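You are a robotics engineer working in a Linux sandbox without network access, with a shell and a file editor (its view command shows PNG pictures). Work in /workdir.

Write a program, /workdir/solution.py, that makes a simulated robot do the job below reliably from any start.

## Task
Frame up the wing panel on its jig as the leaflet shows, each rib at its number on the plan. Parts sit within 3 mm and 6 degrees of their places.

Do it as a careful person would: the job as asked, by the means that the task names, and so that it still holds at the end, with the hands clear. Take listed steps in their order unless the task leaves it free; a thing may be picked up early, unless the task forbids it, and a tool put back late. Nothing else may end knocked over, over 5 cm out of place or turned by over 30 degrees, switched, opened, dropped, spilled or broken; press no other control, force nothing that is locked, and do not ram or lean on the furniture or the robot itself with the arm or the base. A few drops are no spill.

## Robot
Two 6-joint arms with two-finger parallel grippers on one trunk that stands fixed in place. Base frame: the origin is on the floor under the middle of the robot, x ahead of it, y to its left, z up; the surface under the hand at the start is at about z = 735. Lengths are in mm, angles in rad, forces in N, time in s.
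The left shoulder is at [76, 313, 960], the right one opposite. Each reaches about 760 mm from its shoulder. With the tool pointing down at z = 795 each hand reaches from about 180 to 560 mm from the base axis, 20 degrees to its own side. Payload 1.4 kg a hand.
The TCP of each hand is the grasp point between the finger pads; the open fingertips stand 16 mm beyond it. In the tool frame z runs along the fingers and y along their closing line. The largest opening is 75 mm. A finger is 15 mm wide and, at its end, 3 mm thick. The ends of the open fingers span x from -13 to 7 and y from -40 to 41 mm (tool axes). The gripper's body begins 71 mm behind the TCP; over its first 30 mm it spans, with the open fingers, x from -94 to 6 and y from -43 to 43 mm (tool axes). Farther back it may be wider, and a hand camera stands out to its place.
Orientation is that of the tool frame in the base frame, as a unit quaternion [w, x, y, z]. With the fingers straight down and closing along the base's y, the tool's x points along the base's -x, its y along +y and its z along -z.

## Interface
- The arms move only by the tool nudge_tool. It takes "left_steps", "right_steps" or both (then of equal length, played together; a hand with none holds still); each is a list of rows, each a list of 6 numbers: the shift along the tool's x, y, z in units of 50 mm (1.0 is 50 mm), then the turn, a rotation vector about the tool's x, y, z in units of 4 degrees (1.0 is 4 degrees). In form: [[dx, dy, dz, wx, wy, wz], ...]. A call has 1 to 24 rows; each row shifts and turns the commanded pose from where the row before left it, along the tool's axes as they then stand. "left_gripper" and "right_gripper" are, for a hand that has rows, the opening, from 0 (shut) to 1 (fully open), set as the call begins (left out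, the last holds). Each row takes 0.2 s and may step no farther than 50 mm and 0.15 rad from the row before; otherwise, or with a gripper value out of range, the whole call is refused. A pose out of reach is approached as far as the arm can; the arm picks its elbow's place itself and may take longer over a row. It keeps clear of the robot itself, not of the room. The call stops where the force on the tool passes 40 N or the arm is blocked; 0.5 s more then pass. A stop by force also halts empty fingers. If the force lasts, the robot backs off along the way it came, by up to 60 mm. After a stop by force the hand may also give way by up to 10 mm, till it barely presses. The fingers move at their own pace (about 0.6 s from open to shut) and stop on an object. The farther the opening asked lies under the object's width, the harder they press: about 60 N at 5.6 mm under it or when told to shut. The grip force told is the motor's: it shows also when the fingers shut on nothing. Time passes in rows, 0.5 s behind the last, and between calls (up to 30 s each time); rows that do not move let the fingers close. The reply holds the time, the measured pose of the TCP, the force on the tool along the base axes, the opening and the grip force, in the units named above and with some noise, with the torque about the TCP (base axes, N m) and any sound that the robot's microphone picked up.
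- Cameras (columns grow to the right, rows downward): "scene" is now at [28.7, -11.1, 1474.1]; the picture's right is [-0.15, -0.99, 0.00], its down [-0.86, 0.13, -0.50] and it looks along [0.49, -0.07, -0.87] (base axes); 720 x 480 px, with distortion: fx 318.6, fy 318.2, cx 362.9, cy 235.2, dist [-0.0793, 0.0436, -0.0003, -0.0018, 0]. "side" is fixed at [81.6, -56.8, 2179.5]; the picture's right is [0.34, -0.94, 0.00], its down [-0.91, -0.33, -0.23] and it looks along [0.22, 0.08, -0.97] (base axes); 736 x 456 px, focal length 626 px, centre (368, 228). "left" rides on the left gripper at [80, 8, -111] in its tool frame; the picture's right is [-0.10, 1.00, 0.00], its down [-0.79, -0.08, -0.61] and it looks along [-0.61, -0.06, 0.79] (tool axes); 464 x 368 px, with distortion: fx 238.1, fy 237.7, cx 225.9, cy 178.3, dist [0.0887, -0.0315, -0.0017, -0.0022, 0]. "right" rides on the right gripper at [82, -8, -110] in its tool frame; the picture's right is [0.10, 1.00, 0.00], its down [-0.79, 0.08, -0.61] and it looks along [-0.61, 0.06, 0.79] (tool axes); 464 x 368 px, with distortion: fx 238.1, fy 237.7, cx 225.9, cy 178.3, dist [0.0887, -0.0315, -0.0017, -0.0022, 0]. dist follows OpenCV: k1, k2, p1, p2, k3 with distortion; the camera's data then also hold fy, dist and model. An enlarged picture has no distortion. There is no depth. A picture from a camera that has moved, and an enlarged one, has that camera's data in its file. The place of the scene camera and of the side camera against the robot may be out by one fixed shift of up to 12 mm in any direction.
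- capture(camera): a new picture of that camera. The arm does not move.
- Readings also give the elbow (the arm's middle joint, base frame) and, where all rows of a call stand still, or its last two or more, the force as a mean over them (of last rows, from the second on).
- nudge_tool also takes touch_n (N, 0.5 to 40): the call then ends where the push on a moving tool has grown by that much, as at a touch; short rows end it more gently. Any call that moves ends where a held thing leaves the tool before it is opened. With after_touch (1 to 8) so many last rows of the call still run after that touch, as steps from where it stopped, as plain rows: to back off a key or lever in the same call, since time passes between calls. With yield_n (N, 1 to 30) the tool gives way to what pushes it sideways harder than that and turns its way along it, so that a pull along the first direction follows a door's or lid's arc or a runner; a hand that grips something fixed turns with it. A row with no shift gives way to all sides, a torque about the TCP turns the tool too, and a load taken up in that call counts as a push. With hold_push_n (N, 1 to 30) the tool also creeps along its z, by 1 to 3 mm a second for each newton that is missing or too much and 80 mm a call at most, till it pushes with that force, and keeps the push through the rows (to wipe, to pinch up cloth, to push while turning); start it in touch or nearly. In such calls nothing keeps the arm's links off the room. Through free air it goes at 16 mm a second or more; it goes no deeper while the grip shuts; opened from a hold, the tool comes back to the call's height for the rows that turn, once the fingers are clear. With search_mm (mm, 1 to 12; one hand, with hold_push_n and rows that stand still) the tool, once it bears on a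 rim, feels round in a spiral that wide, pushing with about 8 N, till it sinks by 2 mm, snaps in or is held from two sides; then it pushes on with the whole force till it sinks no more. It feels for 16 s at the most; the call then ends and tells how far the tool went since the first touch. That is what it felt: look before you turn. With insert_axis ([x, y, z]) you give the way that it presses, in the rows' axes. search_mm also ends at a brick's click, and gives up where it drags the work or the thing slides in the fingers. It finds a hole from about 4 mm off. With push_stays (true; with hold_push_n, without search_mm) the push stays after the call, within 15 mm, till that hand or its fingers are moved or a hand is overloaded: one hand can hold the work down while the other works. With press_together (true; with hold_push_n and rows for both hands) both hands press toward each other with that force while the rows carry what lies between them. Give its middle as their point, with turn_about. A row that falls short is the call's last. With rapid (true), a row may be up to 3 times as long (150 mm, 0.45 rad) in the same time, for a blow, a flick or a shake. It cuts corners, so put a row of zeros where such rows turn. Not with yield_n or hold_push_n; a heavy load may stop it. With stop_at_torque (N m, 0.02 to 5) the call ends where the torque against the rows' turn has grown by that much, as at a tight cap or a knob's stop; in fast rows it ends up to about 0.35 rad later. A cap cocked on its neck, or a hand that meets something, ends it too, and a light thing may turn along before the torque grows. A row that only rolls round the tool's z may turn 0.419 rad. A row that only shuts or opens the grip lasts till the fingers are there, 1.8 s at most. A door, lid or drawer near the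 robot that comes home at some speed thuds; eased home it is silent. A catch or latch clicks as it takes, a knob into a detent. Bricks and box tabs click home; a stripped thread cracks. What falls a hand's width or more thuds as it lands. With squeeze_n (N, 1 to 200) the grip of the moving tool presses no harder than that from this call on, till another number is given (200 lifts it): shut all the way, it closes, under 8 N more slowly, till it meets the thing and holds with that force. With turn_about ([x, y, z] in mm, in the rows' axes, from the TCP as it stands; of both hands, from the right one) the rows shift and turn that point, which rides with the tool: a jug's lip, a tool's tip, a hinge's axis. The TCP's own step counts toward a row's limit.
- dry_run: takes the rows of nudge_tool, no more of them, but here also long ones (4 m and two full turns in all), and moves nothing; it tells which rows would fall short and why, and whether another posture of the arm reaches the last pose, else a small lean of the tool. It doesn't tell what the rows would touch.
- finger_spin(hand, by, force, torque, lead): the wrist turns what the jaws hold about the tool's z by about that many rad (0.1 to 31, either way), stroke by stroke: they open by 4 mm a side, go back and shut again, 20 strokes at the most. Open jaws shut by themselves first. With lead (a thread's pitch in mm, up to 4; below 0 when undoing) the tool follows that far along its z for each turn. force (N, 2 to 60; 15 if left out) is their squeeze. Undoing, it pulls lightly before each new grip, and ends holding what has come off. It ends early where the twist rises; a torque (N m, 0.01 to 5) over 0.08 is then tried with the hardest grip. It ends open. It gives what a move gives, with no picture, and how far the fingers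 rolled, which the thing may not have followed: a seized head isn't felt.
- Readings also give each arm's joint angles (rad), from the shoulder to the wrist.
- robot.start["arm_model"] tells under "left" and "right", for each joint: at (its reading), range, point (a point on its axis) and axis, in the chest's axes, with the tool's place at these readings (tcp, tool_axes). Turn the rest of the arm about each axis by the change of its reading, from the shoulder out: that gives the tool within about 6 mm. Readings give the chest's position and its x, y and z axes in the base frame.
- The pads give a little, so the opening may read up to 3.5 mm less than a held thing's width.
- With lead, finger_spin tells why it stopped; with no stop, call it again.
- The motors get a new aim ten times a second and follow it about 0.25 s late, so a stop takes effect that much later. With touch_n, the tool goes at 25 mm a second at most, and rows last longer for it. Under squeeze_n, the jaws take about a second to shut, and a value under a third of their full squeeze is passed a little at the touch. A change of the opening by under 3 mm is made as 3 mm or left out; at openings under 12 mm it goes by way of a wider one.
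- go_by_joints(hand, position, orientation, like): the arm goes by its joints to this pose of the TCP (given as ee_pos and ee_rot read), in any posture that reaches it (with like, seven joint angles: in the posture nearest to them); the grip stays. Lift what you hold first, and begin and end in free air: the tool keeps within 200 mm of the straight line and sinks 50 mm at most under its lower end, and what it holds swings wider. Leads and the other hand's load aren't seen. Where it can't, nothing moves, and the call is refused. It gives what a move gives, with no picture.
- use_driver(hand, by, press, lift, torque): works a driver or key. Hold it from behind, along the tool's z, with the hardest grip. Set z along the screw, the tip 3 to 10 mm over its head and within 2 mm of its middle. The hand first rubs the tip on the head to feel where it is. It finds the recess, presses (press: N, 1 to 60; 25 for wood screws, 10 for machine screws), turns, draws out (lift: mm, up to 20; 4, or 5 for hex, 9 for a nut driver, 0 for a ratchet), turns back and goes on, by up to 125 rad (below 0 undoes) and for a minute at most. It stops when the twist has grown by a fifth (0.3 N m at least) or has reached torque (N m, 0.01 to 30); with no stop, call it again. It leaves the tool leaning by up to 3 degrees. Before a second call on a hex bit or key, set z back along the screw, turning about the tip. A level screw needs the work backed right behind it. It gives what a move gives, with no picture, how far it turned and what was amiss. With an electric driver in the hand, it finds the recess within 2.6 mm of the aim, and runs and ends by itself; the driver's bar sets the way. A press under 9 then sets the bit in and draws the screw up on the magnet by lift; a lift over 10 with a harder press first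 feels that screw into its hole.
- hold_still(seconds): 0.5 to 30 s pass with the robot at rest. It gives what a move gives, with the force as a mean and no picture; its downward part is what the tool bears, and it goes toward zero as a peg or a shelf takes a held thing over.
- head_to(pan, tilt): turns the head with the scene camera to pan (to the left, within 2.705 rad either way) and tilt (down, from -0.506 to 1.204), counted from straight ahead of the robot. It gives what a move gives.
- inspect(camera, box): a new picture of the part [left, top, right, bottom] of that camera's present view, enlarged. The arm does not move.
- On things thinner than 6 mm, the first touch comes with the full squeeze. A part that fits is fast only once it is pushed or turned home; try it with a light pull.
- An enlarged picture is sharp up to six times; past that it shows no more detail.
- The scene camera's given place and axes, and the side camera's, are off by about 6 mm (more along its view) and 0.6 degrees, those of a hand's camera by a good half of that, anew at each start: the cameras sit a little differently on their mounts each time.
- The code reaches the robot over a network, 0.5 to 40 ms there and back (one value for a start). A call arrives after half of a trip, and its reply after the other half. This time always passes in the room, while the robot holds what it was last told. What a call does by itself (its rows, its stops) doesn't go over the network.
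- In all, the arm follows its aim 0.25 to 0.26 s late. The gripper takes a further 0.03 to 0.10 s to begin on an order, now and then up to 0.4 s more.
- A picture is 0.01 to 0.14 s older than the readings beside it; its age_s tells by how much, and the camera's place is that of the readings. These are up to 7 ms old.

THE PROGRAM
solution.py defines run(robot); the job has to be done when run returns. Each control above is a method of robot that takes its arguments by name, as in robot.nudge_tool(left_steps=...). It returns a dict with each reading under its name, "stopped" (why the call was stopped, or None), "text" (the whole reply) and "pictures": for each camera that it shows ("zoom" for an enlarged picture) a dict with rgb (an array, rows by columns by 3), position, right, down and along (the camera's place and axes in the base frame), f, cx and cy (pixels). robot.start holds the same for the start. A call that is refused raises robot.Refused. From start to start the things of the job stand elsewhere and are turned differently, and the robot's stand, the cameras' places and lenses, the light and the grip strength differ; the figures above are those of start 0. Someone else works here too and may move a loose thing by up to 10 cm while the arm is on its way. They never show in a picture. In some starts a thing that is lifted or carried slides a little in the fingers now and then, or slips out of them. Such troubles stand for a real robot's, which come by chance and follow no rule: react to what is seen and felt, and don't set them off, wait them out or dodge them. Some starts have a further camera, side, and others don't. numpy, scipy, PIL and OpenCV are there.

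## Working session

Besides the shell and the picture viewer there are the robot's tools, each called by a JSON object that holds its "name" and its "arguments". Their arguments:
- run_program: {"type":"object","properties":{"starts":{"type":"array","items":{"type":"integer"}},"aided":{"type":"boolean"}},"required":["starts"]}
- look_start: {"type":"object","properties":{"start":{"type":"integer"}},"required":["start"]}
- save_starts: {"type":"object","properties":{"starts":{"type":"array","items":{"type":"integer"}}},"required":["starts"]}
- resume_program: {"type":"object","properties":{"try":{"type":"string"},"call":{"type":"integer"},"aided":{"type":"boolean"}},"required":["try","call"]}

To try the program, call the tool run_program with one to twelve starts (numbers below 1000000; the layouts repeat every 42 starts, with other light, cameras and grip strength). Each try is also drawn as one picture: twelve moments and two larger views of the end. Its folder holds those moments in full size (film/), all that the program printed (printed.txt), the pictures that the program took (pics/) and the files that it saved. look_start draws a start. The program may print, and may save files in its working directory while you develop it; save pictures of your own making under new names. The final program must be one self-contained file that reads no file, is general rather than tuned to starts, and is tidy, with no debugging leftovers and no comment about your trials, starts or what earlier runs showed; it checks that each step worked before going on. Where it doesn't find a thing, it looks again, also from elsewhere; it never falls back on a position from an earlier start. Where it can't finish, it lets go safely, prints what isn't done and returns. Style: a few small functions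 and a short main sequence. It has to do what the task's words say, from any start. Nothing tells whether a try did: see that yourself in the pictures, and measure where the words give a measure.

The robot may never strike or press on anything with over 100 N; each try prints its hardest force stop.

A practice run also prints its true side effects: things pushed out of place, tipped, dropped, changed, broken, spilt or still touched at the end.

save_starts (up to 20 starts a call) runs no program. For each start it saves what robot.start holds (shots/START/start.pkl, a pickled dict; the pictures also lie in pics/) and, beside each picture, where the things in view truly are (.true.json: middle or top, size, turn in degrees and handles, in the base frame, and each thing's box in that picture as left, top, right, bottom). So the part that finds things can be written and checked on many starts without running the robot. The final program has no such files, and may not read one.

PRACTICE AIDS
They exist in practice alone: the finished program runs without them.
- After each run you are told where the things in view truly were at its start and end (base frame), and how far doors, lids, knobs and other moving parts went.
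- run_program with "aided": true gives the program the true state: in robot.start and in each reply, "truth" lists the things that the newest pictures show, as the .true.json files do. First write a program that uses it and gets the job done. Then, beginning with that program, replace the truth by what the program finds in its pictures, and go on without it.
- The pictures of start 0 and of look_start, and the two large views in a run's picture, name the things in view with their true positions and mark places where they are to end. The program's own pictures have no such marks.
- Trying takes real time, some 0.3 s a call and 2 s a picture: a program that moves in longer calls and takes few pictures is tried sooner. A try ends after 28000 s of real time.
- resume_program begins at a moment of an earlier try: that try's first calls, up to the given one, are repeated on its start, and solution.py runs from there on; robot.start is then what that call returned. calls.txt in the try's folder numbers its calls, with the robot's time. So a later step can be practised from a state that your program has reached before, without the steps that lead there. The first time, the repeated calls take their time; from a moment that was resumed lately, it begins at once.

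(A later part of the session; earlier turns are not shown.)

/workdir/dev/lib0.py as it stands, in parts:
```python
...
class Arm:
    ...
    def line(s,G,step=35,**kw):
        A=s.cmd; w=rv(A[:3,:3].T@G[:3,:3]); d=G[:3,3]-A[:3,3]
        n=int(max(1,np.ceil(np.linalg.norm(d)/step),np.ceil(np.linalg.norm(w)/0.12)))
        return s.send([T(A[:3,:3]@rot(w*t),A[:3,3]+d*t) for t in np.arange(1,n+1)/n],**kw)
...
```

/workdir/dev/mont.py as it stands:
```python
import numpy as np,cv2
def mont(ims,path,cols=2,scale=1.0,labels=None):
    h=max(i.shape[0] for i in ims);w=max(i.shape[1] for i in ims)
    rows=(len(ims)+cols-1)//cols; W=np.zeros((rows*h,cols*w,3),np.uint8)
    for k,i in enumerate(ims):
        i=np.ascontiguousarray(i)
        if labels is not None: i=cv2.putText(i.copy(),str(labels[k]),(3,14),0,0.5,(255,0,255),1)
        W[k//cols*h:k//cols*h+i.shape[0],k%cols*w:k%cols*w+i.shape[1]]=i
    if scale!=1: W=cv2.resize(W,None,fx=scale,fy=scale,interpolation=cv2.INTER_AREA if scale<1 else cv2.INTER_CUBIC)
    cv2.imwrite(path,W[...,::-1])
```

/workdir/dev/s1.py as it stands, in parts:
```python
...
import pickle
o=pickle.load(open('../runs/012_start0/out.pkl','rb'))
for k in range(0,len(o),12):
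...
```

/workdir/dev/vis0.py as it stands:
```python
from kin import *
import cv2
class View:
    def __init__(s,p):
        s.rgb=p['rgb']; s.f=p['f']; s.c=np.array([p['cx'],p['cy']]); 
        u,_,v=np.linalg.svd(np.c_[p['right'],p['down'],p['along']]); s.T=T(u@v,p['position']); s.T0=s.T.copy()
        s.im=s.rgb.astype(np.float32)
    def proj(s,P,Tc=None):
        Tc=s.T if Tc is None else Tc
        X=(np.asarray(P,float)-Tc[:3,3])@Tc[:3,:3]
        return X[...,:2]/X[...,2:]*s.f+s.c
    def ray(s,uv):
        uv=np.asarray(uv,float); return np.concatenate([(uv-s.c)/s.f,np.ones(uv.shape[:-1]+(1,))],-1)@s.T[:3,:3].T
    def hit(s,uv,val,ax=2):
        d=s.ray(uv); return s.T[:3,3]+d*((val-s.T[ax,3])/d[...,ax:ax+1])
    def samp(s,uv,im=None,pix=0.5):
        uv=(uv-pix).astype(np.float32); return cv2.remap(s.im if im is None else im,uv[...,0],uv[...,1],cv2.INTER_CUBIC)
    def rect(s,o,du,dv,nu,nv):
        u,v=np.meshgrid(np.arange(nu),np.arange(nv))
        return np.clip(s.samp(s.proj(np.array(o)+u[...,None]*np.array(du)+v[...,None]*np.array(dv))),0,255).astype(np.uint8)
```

View /workdir/pics/m0.png

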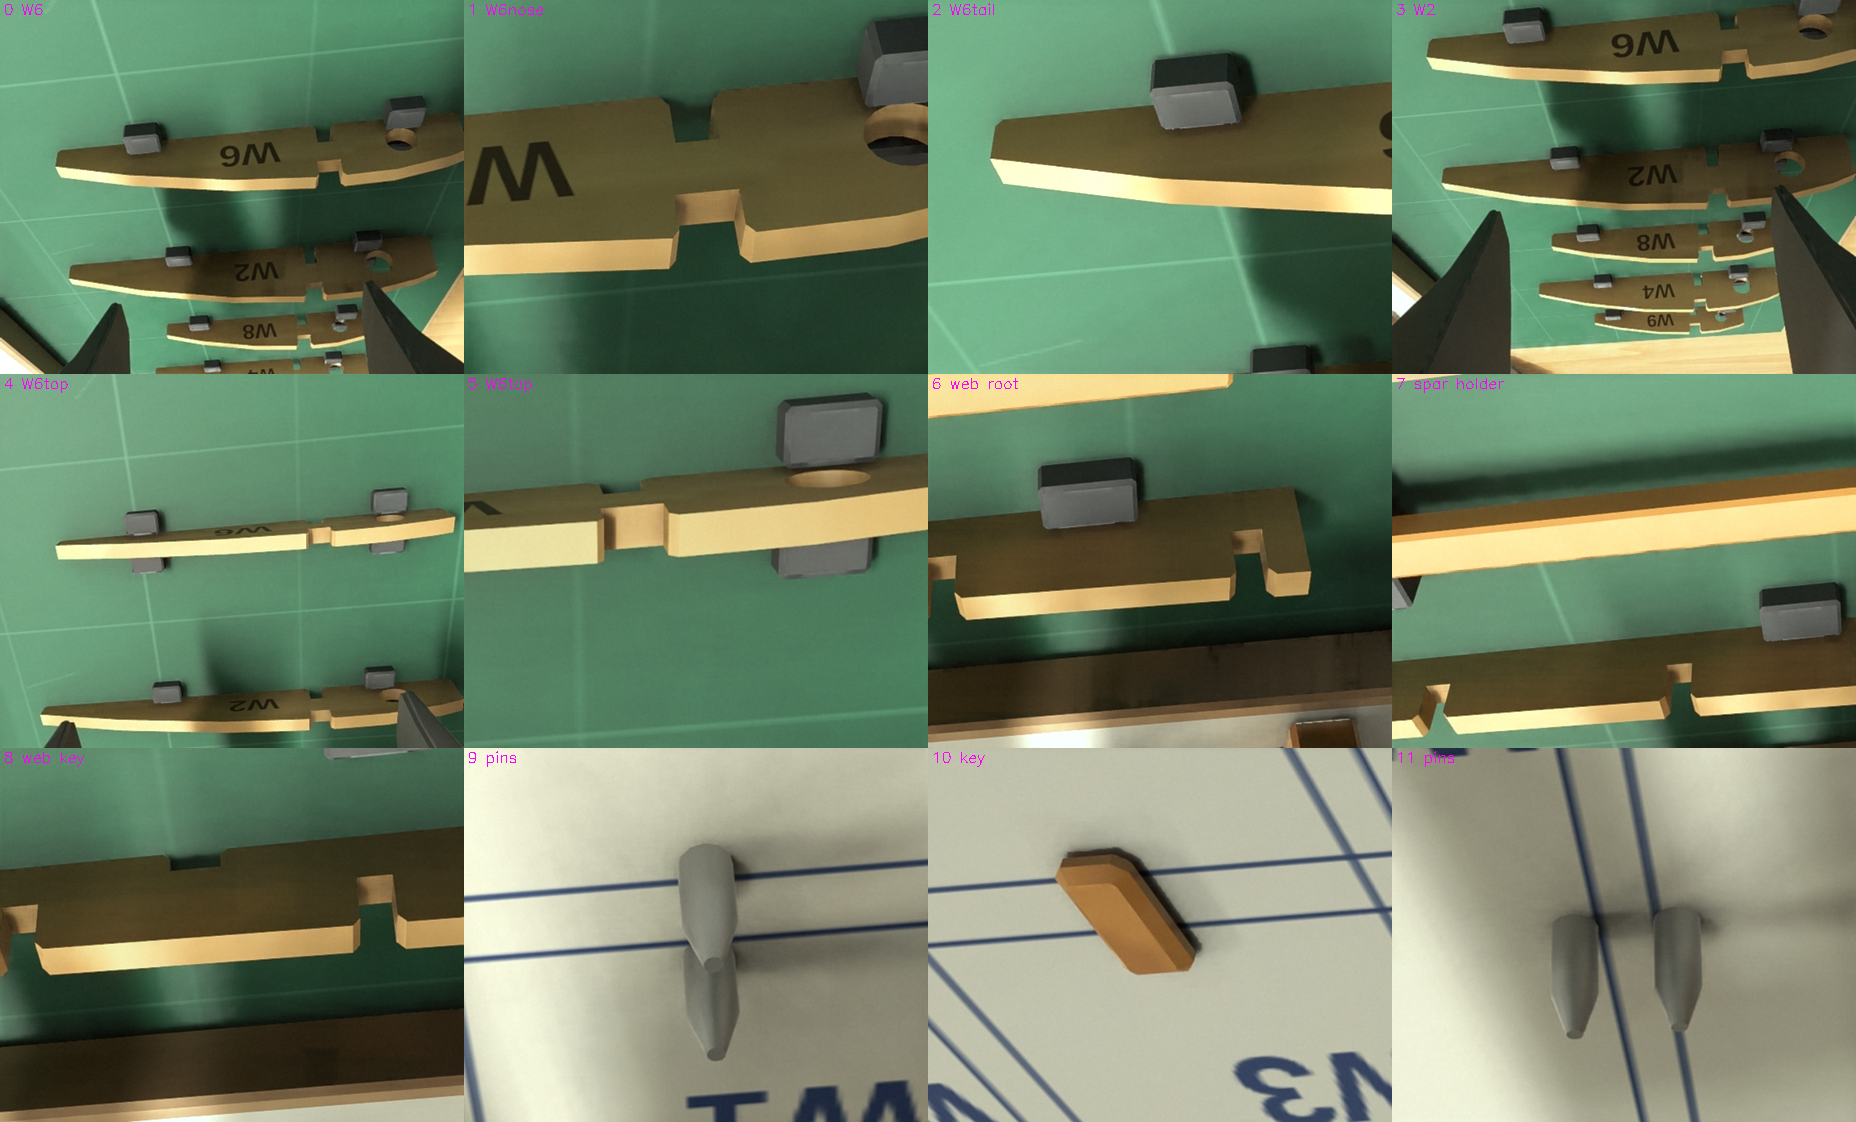

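View /workdir/pics/m1.png

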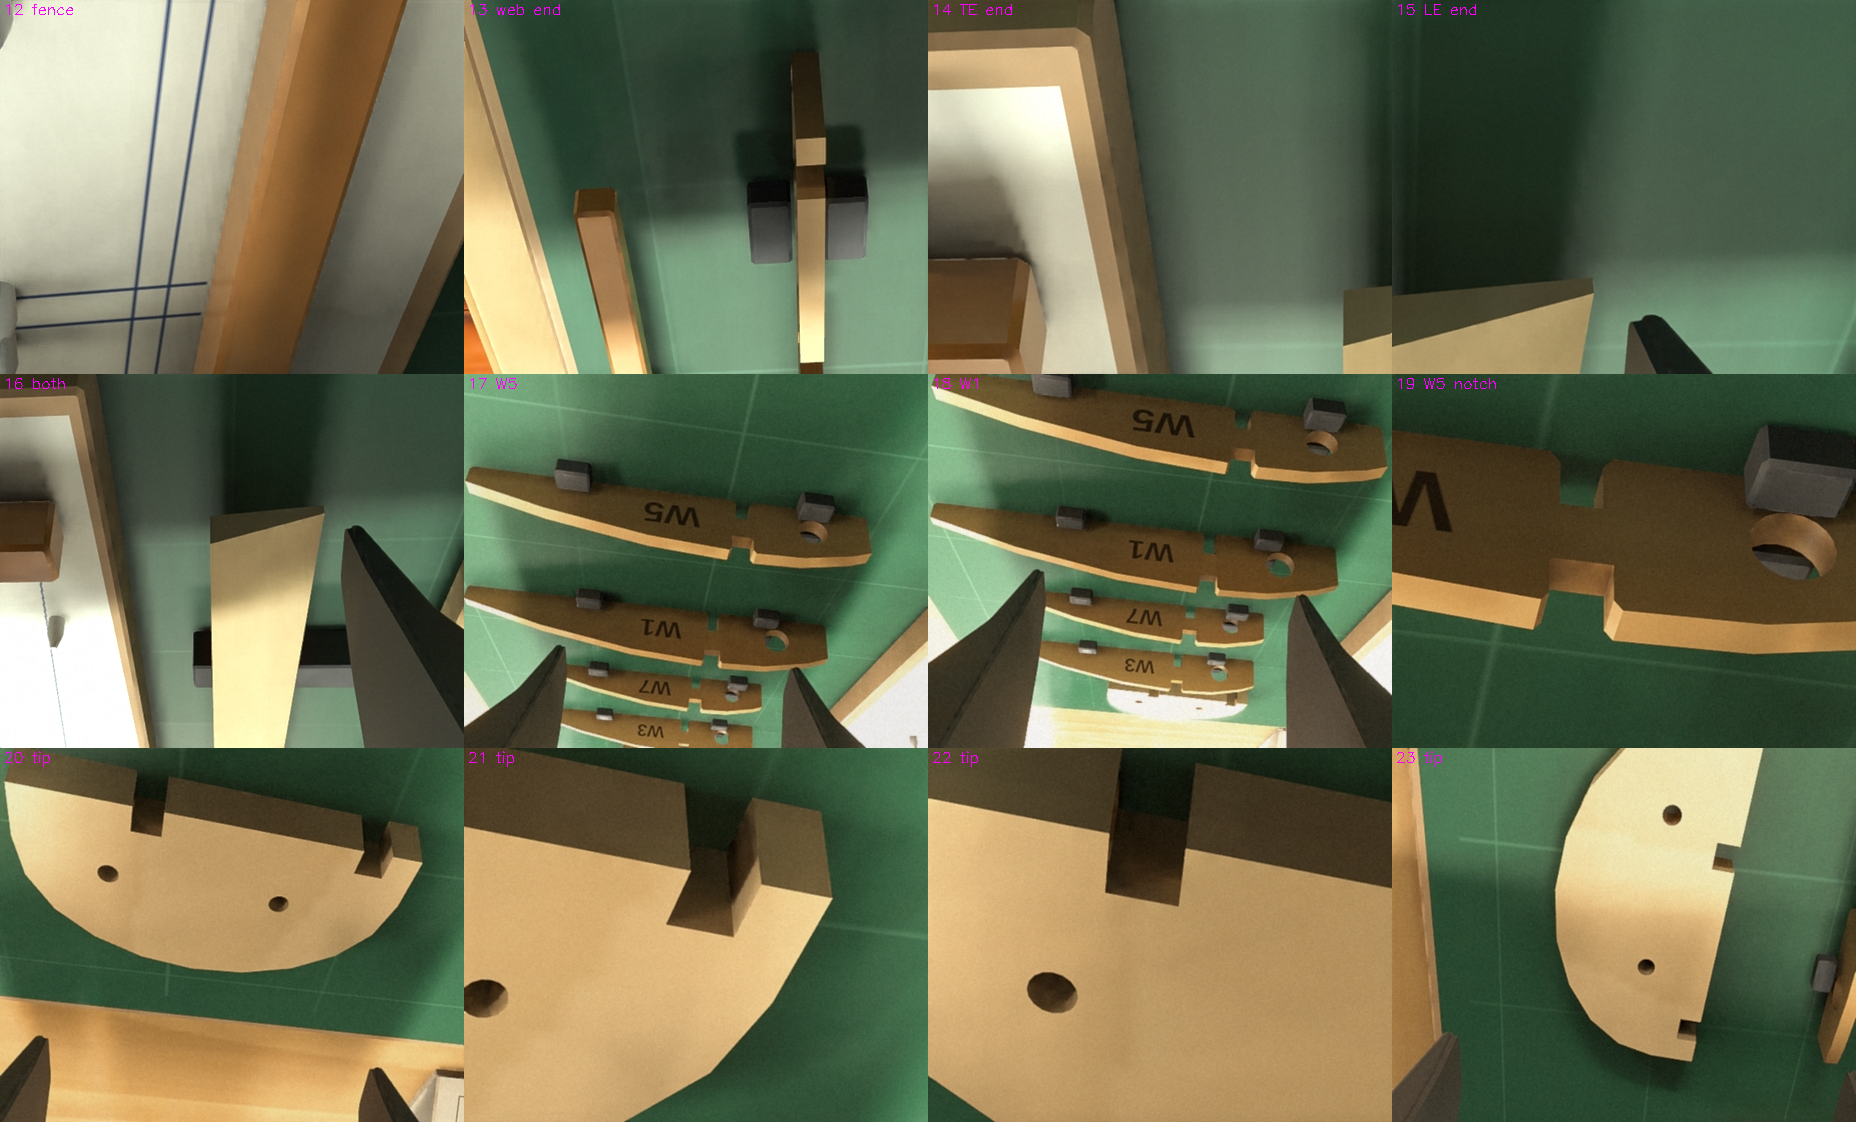

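```bash
cd /workdir; ls -la pics runs/002_start0 runs/002_start0/pics runs/005_start0/pics runs/006_start0/pics | head -120; cat runs/002_start0/calls.txt | cut -c1-200 | head -40
```

```text
pics:
total 13528
drwxr-xr-x 2 agent agent    4096 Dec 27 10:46 .
drwxr-xr-x 7 agent agent    4096 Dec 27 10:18 ..
-rw-r--r-- 1 agent agent 4745157 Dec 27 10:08 all.png
-rw-r--r-- 1 agent agent 3132992 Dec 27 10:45 m.png
-rw-r--r-- 1 agent agent 2340780 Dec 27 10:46 m0.png
-rw-r--r-- 1 agent agent 2680316 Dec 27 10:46 m1.png
-rw-r--r-- 1 agent agent  934745 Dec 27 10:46 m2.png

runs/002_start0:
total 1060
drwxr-xr-x  4 agent agent    4096 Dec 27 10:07 .
drwxr-xr-x 14 agent agent    4096 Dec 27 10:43 ..
-rw-r--r--  1 agent agent     215 Jan  1  1970 calls.txt
drwxr-xr-x  2 agent agent    4096 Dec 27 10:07 film
-rw-r--r--  1 agent agent 1051973 Jan  1  1970 film.png
drwxr-xr-x  2 agent agent    4096 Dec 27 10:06 pics
-rw-r--r--  1 agent agent    4842 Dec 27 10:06 printed.txt
-rw-r--r--  1 agent agent     770 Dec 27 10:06 solution.py

runs/002_start0/pics:
total 6096
drwxr-xr-x 2 agent agent   4096 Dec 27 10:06 .
drwxr-xr-x 4 agent agent   4096 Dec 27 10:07 ..
-rw-r--r-- 1 agent agent    278 Jan  1  1970 000_left.json
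-rw-r--r-- 1 agent agent 236977 Jan  1  1970 000_left.png
-rw-r--r-- 1 agent agent    276 Jan  1  1970 000_right.json
-rw-r--r-- 1 agent agent 270256 Jan  1  1970 000_right.png
-rw-r--r-- 1 agent agent    275 Jan  1  1970 000_scene.json
-rw-r--r-- 1 agent agent 471454 Jan  1  1970 000_scene.png
-rw-r--r-- 1 agent agent    194 Jan  1  1970 000_side.json
-rw-r--r-- 1 agent agent 535700 Jan  1  1970 000_side.png
-rw-r--r-- 1 agent agent    200 Jan  1  1970 002_zoom.json
-rw-r--r-- 1 agent agent 421378 Jan  1  1970 002_zoom.png
-rw-r--r-- 1 agent agent    197 Jan  1  1970 003_zoom.json
-rw-r--r-- 1 agent agent 387572 Jan  1  1970 003_zoom.png
-rw-r--r-- 1 agent agent    197 Jan  1  1970 004_zoom.json
-rw-r--r-- 1 agent agent 370826 Jan  1  1970 004_zoom.png
-rw-r--r-- 1 agent agent    196 Jan  1  1970 005_zoom.json
-rw-r--r-- 1 agent agent 425720 Jan  1  1970 005_zoom.png
-rw-r--r-- 1 agent agent    196 Jan  1  1970 006_zoom.json
-rw-r--r-- 1 agent agent 391316 Jan  1  1970 006_zoom.png
-rw-r--r-- 1 agent agent    196 Jan  1  1970 007_zoom.json
-rw-r--r-- 1 agent agent 417992 Jan  1  1970 007_zoom.png
-rw-r--r-- 1 agent agent    196 Jan  1  1970 008_zoom.json
-rw-r--r-- 1 agent agent 366228 Jan  1  1970 008_zoom.png
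-rw-r--r-- 1 agent agent    196 Jan  1  1970 009_zoom.json
-rw-r--r-- 1 agent agent 394667 Jan  1  1970 009_zoom.png
-rw-r--r-- 1 agent agent    197 Jan  1  1970 010_zoom.json
-rw-r--r-- 1 agent agent 357165 Jan  1  1970 010_zoom.png
-rw-r--r-- 1 agent agent    197 Jan  1  1970 011_zoom.json
-rw-r--r-- 1 agent agent 372015 Jan  1  1970 011_zoom.png
-rw-r--r-- 1 agent agent    197 Jan  1  1970 012_zoom.json
-rw-r--r-- 1 agent agent 352717 Jan  1  1970 012_zoom.png
-rw-r--r-- 1 agent agent    196 Jan  1  1970 013_zoom.json
-rw-r--r-- 1 agent agent 366603 Jan  1  1970 013_zoom.png

runs/005_start0/pics:
total 1508
drwxr-xr-x 2 agent agent   4096 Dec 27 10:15 .
drwxr-xr-x 4 agent agent   4096 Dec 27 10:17 ..
-rw-r--r-- 1 agent agent    278 Jan  1  1970 000_left.json
-rw-r--r-- 1 agent agent 236977 Jan  1  1970 000_left.png
-rw-r--r-- 1 agent agent    276 Jan  1  1970 000_right.json
-rw-r--r-- 1 agent agent 270256 Jan  1  1970 000_right.png
-rw-r--r-- 1 agent agent    275 Jan  1  1970 000_scene.json
-rw-r--r-- 1 agent agent 471454 Jan  1  1970 000_scene.png
-rw-r--r-- 1 agent agent    194 Jan  1  1970 000_side.json
-rw-r--r-- 1 agent agent 535700 Jan  1  1970 000_side.png

runs/006_start0/pics:
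total 11160
drwxr-xr-x 2 agent agent   4096 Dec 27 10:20 .
drwxr-xr-x 4 agent agent   4096 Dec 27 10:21 ..
-rw-r--r-- 1 agent agent    278 Jan  1  1970 000_left.json
-rw-r--r-- 1 agent agent 236977 Jan  1  1970 000_left.png
-rw-r--r-- 1 agent agent    276 Jan  1  1970 000_right.json
-rw-r--r-- 1 agent agent 270256 Jan  1  1970 000_right.png
-rw-r--r-- 1 agent agent    275 Jan  1  1970 000_scene.json
-rw-r--r-- 1 agent agent 471454 Jan  1  1970 000_scene.png
-rw-r--r-- 1 agent agent    194 Jan  1  1970 000_side.json
-rw-r--r-- 1 agent agent 535700 Jan  1  1970 000_side.png
-rw-r--r-- 1 agent agent    196 Jan  1  1970 002_zoom.json
-rw-r--r-- 1 agent agent 418468 Jan  1  1970 002_zoom.png
-rw-r--r-- 1 agent agent    196 Jan  1  1970 003_zoom.json
-rw-r--r-- 1 agent agent 377239 Jan  1  1970 003_zoom.png
-rw-r--r-- 1 agent agent    196 Jan  1  1970 004_zoom.json
-rw-r--r-- 1 agent agent 409777 Jan  1  1970 004_zoom.png
-rw-r--r-- 1 agent agent    195 Jan  1  1970 005_zoom.json
-rw-r--r-- 1 agent agent 400538 Jan  1  1970 005_zoom.png
-rw-r--r-- 1 agent agent    276 Jan  1  1970 008_left.json
-rw-r--r-- 1 agent agent 231355 Jan  1  1970 008_left.png
-rw-r--r-- 1 agent agent    196 Jan  1  1970 009_zoom.json
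-rw-r--r-- 1 agent agent 231581 Jan  1  1970 009_zoom.png
-rw-r--r-- 1 agent agent    197 Jan  1  1970 010_zoom.json
-rw-r--r-- 1 agent agent 209489 Jan  1  1970 010_zoom.png
-rw-r--r-- 1 agent agent    276 Jan  1  1970 011_left.json
-rw-r--r-- 1 agent agent 226254 Jan  1  1970 011_left.png
-rw-r--r-- 1 agent agent    197 Jan  1  1970 012_zoom.json
-rw-r--r-- 1 agent agent 230569 Jan  1  1970 012_zoom.png
-rw-r--r-- 1 agent agent    197 Jan  1  1970 013_zoom.json
-rw-r--r-- 1 agent agent 211184 Jan  1  1970 013_zoom.png
-rw-r--r-- 1 agent agent    279 Jan  1  1970 015_left.json
-rw-r--r-- 1 agent agent 231174 Jan  1  1970 015_left.png
-rw-r--r-- 1 agent agent    200 Jan  1  1970 016_zoom.json
-rw-r--r-- 1 agent agent 234337 Jan  1  1970 016_zoom.png
-rw-r--r-- 1 agent agent    200 Jan  1  1970 017_zoom.json
-rw-r--r-- 1 agent agent 198281 Jan  1  1970 017_zoom.png
-rw-r--r-- 1 agent agent    274 Jan  1  1970 022_left.json
-rw-r--r-- 1 agent agent 225705 Jan  1  1970 022_left.png
-rw-r--r-- 1 agent agent    195 Jan  1  1970 023_zoom.json
-rw-r--r-- 1 agent agent 233079 Jan  1  1970 023_zoom.png
-rw-r--r-- 1 agent agent    195 Jan  1  1970 024_zoom.json
-rw-r--r-- 1 agent agent 199232 Jan  1  1970 024_zoom.png
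-rw-r--r-- 1 agent agent    275 Jan  1  1970 026_left.json
-rw-r--r-- 1 agent agent 227802 Jan  1  1970 026_left.png
-rw-r--r-- 1 agent agent    195 Jan  1  1970 027_zoom.json
-rw-r--r-- 1 agent agent 233520 Jan  1  1970 027_zoom.png
-rw-r--r-- 1 agent agent    194 Jan  1  1970 028_zoom.json
1 2.2 s nudge_tool
2 2.2 s inspect
3 2.3 s inspect
4 2.3 s inspect
5 2.4 s inspect
6 2.4 s inspect
7 2.4 s inspect
8 2.5 s inspect
9 2.5 s inspect
10 2.5 s inspect
11 2.6 s inspect
12 2.6 s inspect
13 2.7 s inspect
```

```bash
cd /workdir/dev; python -c "
from mont import *
import glob
f=sorted(glob.glob('../runs/002_start0/pics/*zoom.png'))
mont([cv2.imread(x)[...,::-1] for x in f[:6]],'../pics/m.png',3,0.9)"
```

```text
(no output)
```

View /workdir/pics/m.png

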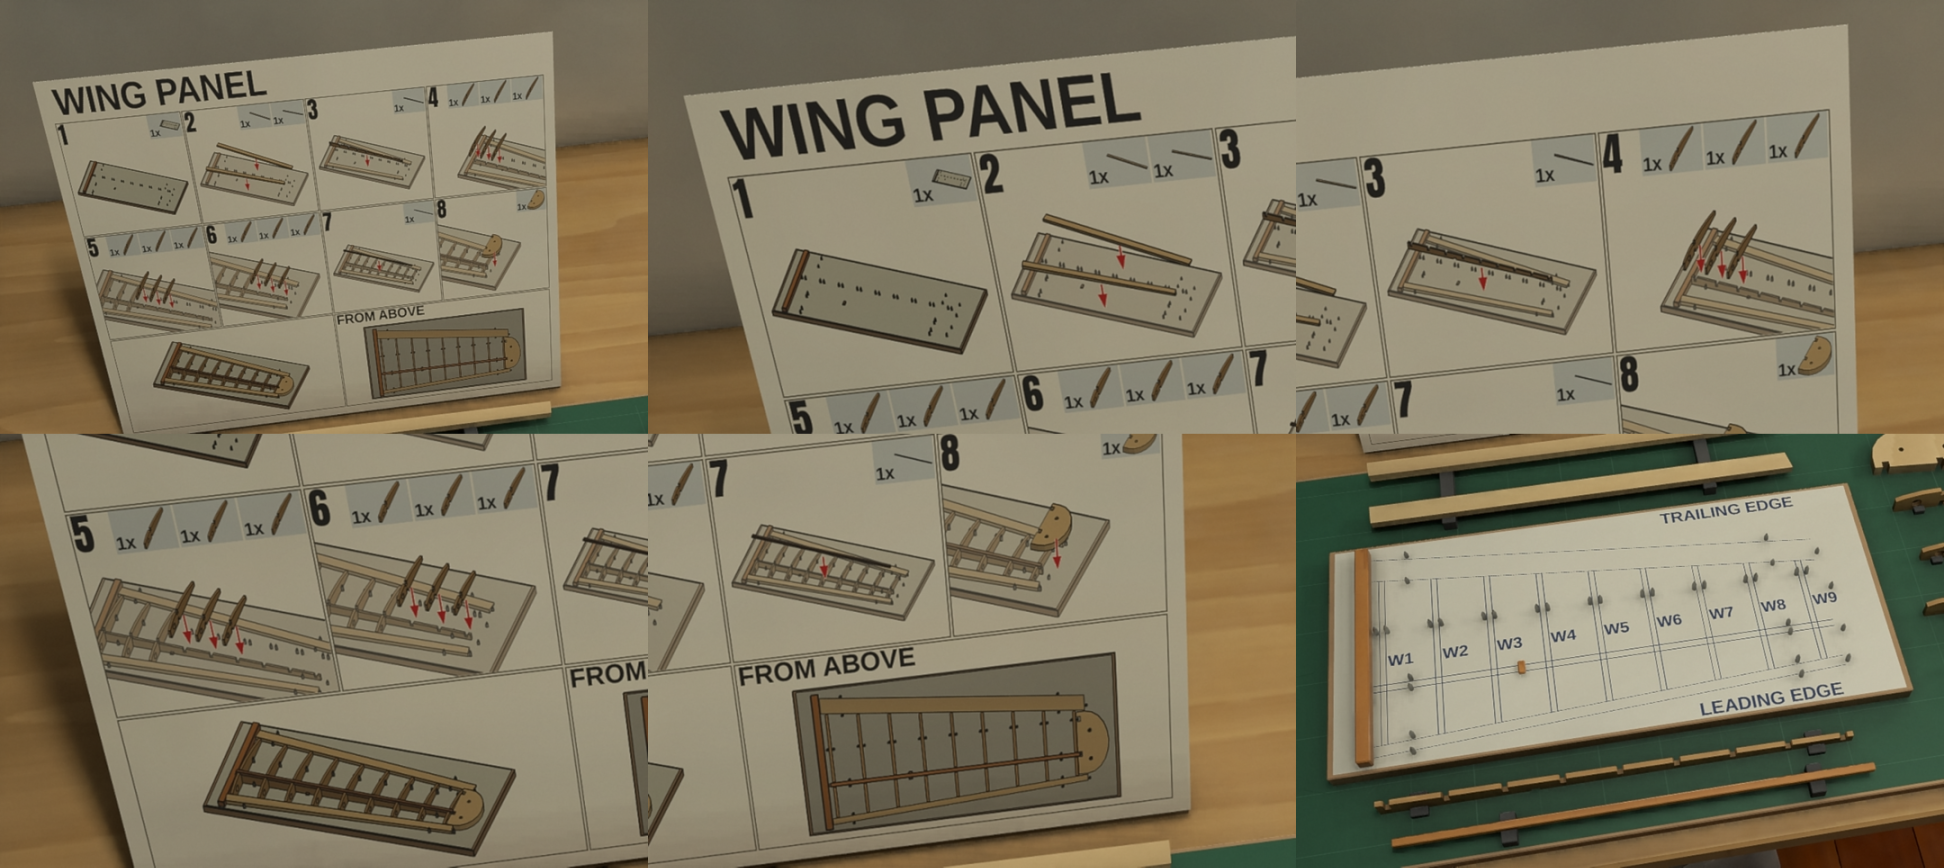

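```bash
cd /workdir/dev; cat > s2.py <<'E'
from vis0 import *; from mont import *
import pickle
o=pickle.load(open('../runs/012_start0/out.pkl','rb'))
def R(i,org,du,dv,nu,nv,s):
    v=View(o[i][3]); v.T=o[i][2]
    im=v.rect(org,np.array(du)/s,np.array(dv)/s,nu*s,nv*s)
    im=(255*(im/255.)**.7).astype(np.uint8)
    for k in range(0,nu,10): cv2.line(im,(k*s,0),(k*s,8),(255,0,0)); cv2.putText(im,str(k),(k*s+2,18),0,.4,(255,0,0))
    for k in range(0,nv,5): cv2.line(im,(0,k*s),(8,k*s),(255,0,0))
    return im
ims=[R(3,[-34,352+85,18],[0,-1,0],[0,0,-1],170,35,10),R(0,[-90,357+85,18],[0,-1,0],[0,0,-1],170,35,10),R(17,[-90,-340+85,18],[0,-1,0],[0,0,-1],170,35,10),R(18,[-34,-345+85,18],[0,-1,0],[0,0,-1],170,35,10)]
mont(ims,'../pics/m.png',1)
E
python s2.py
```

```text
(no output)
```

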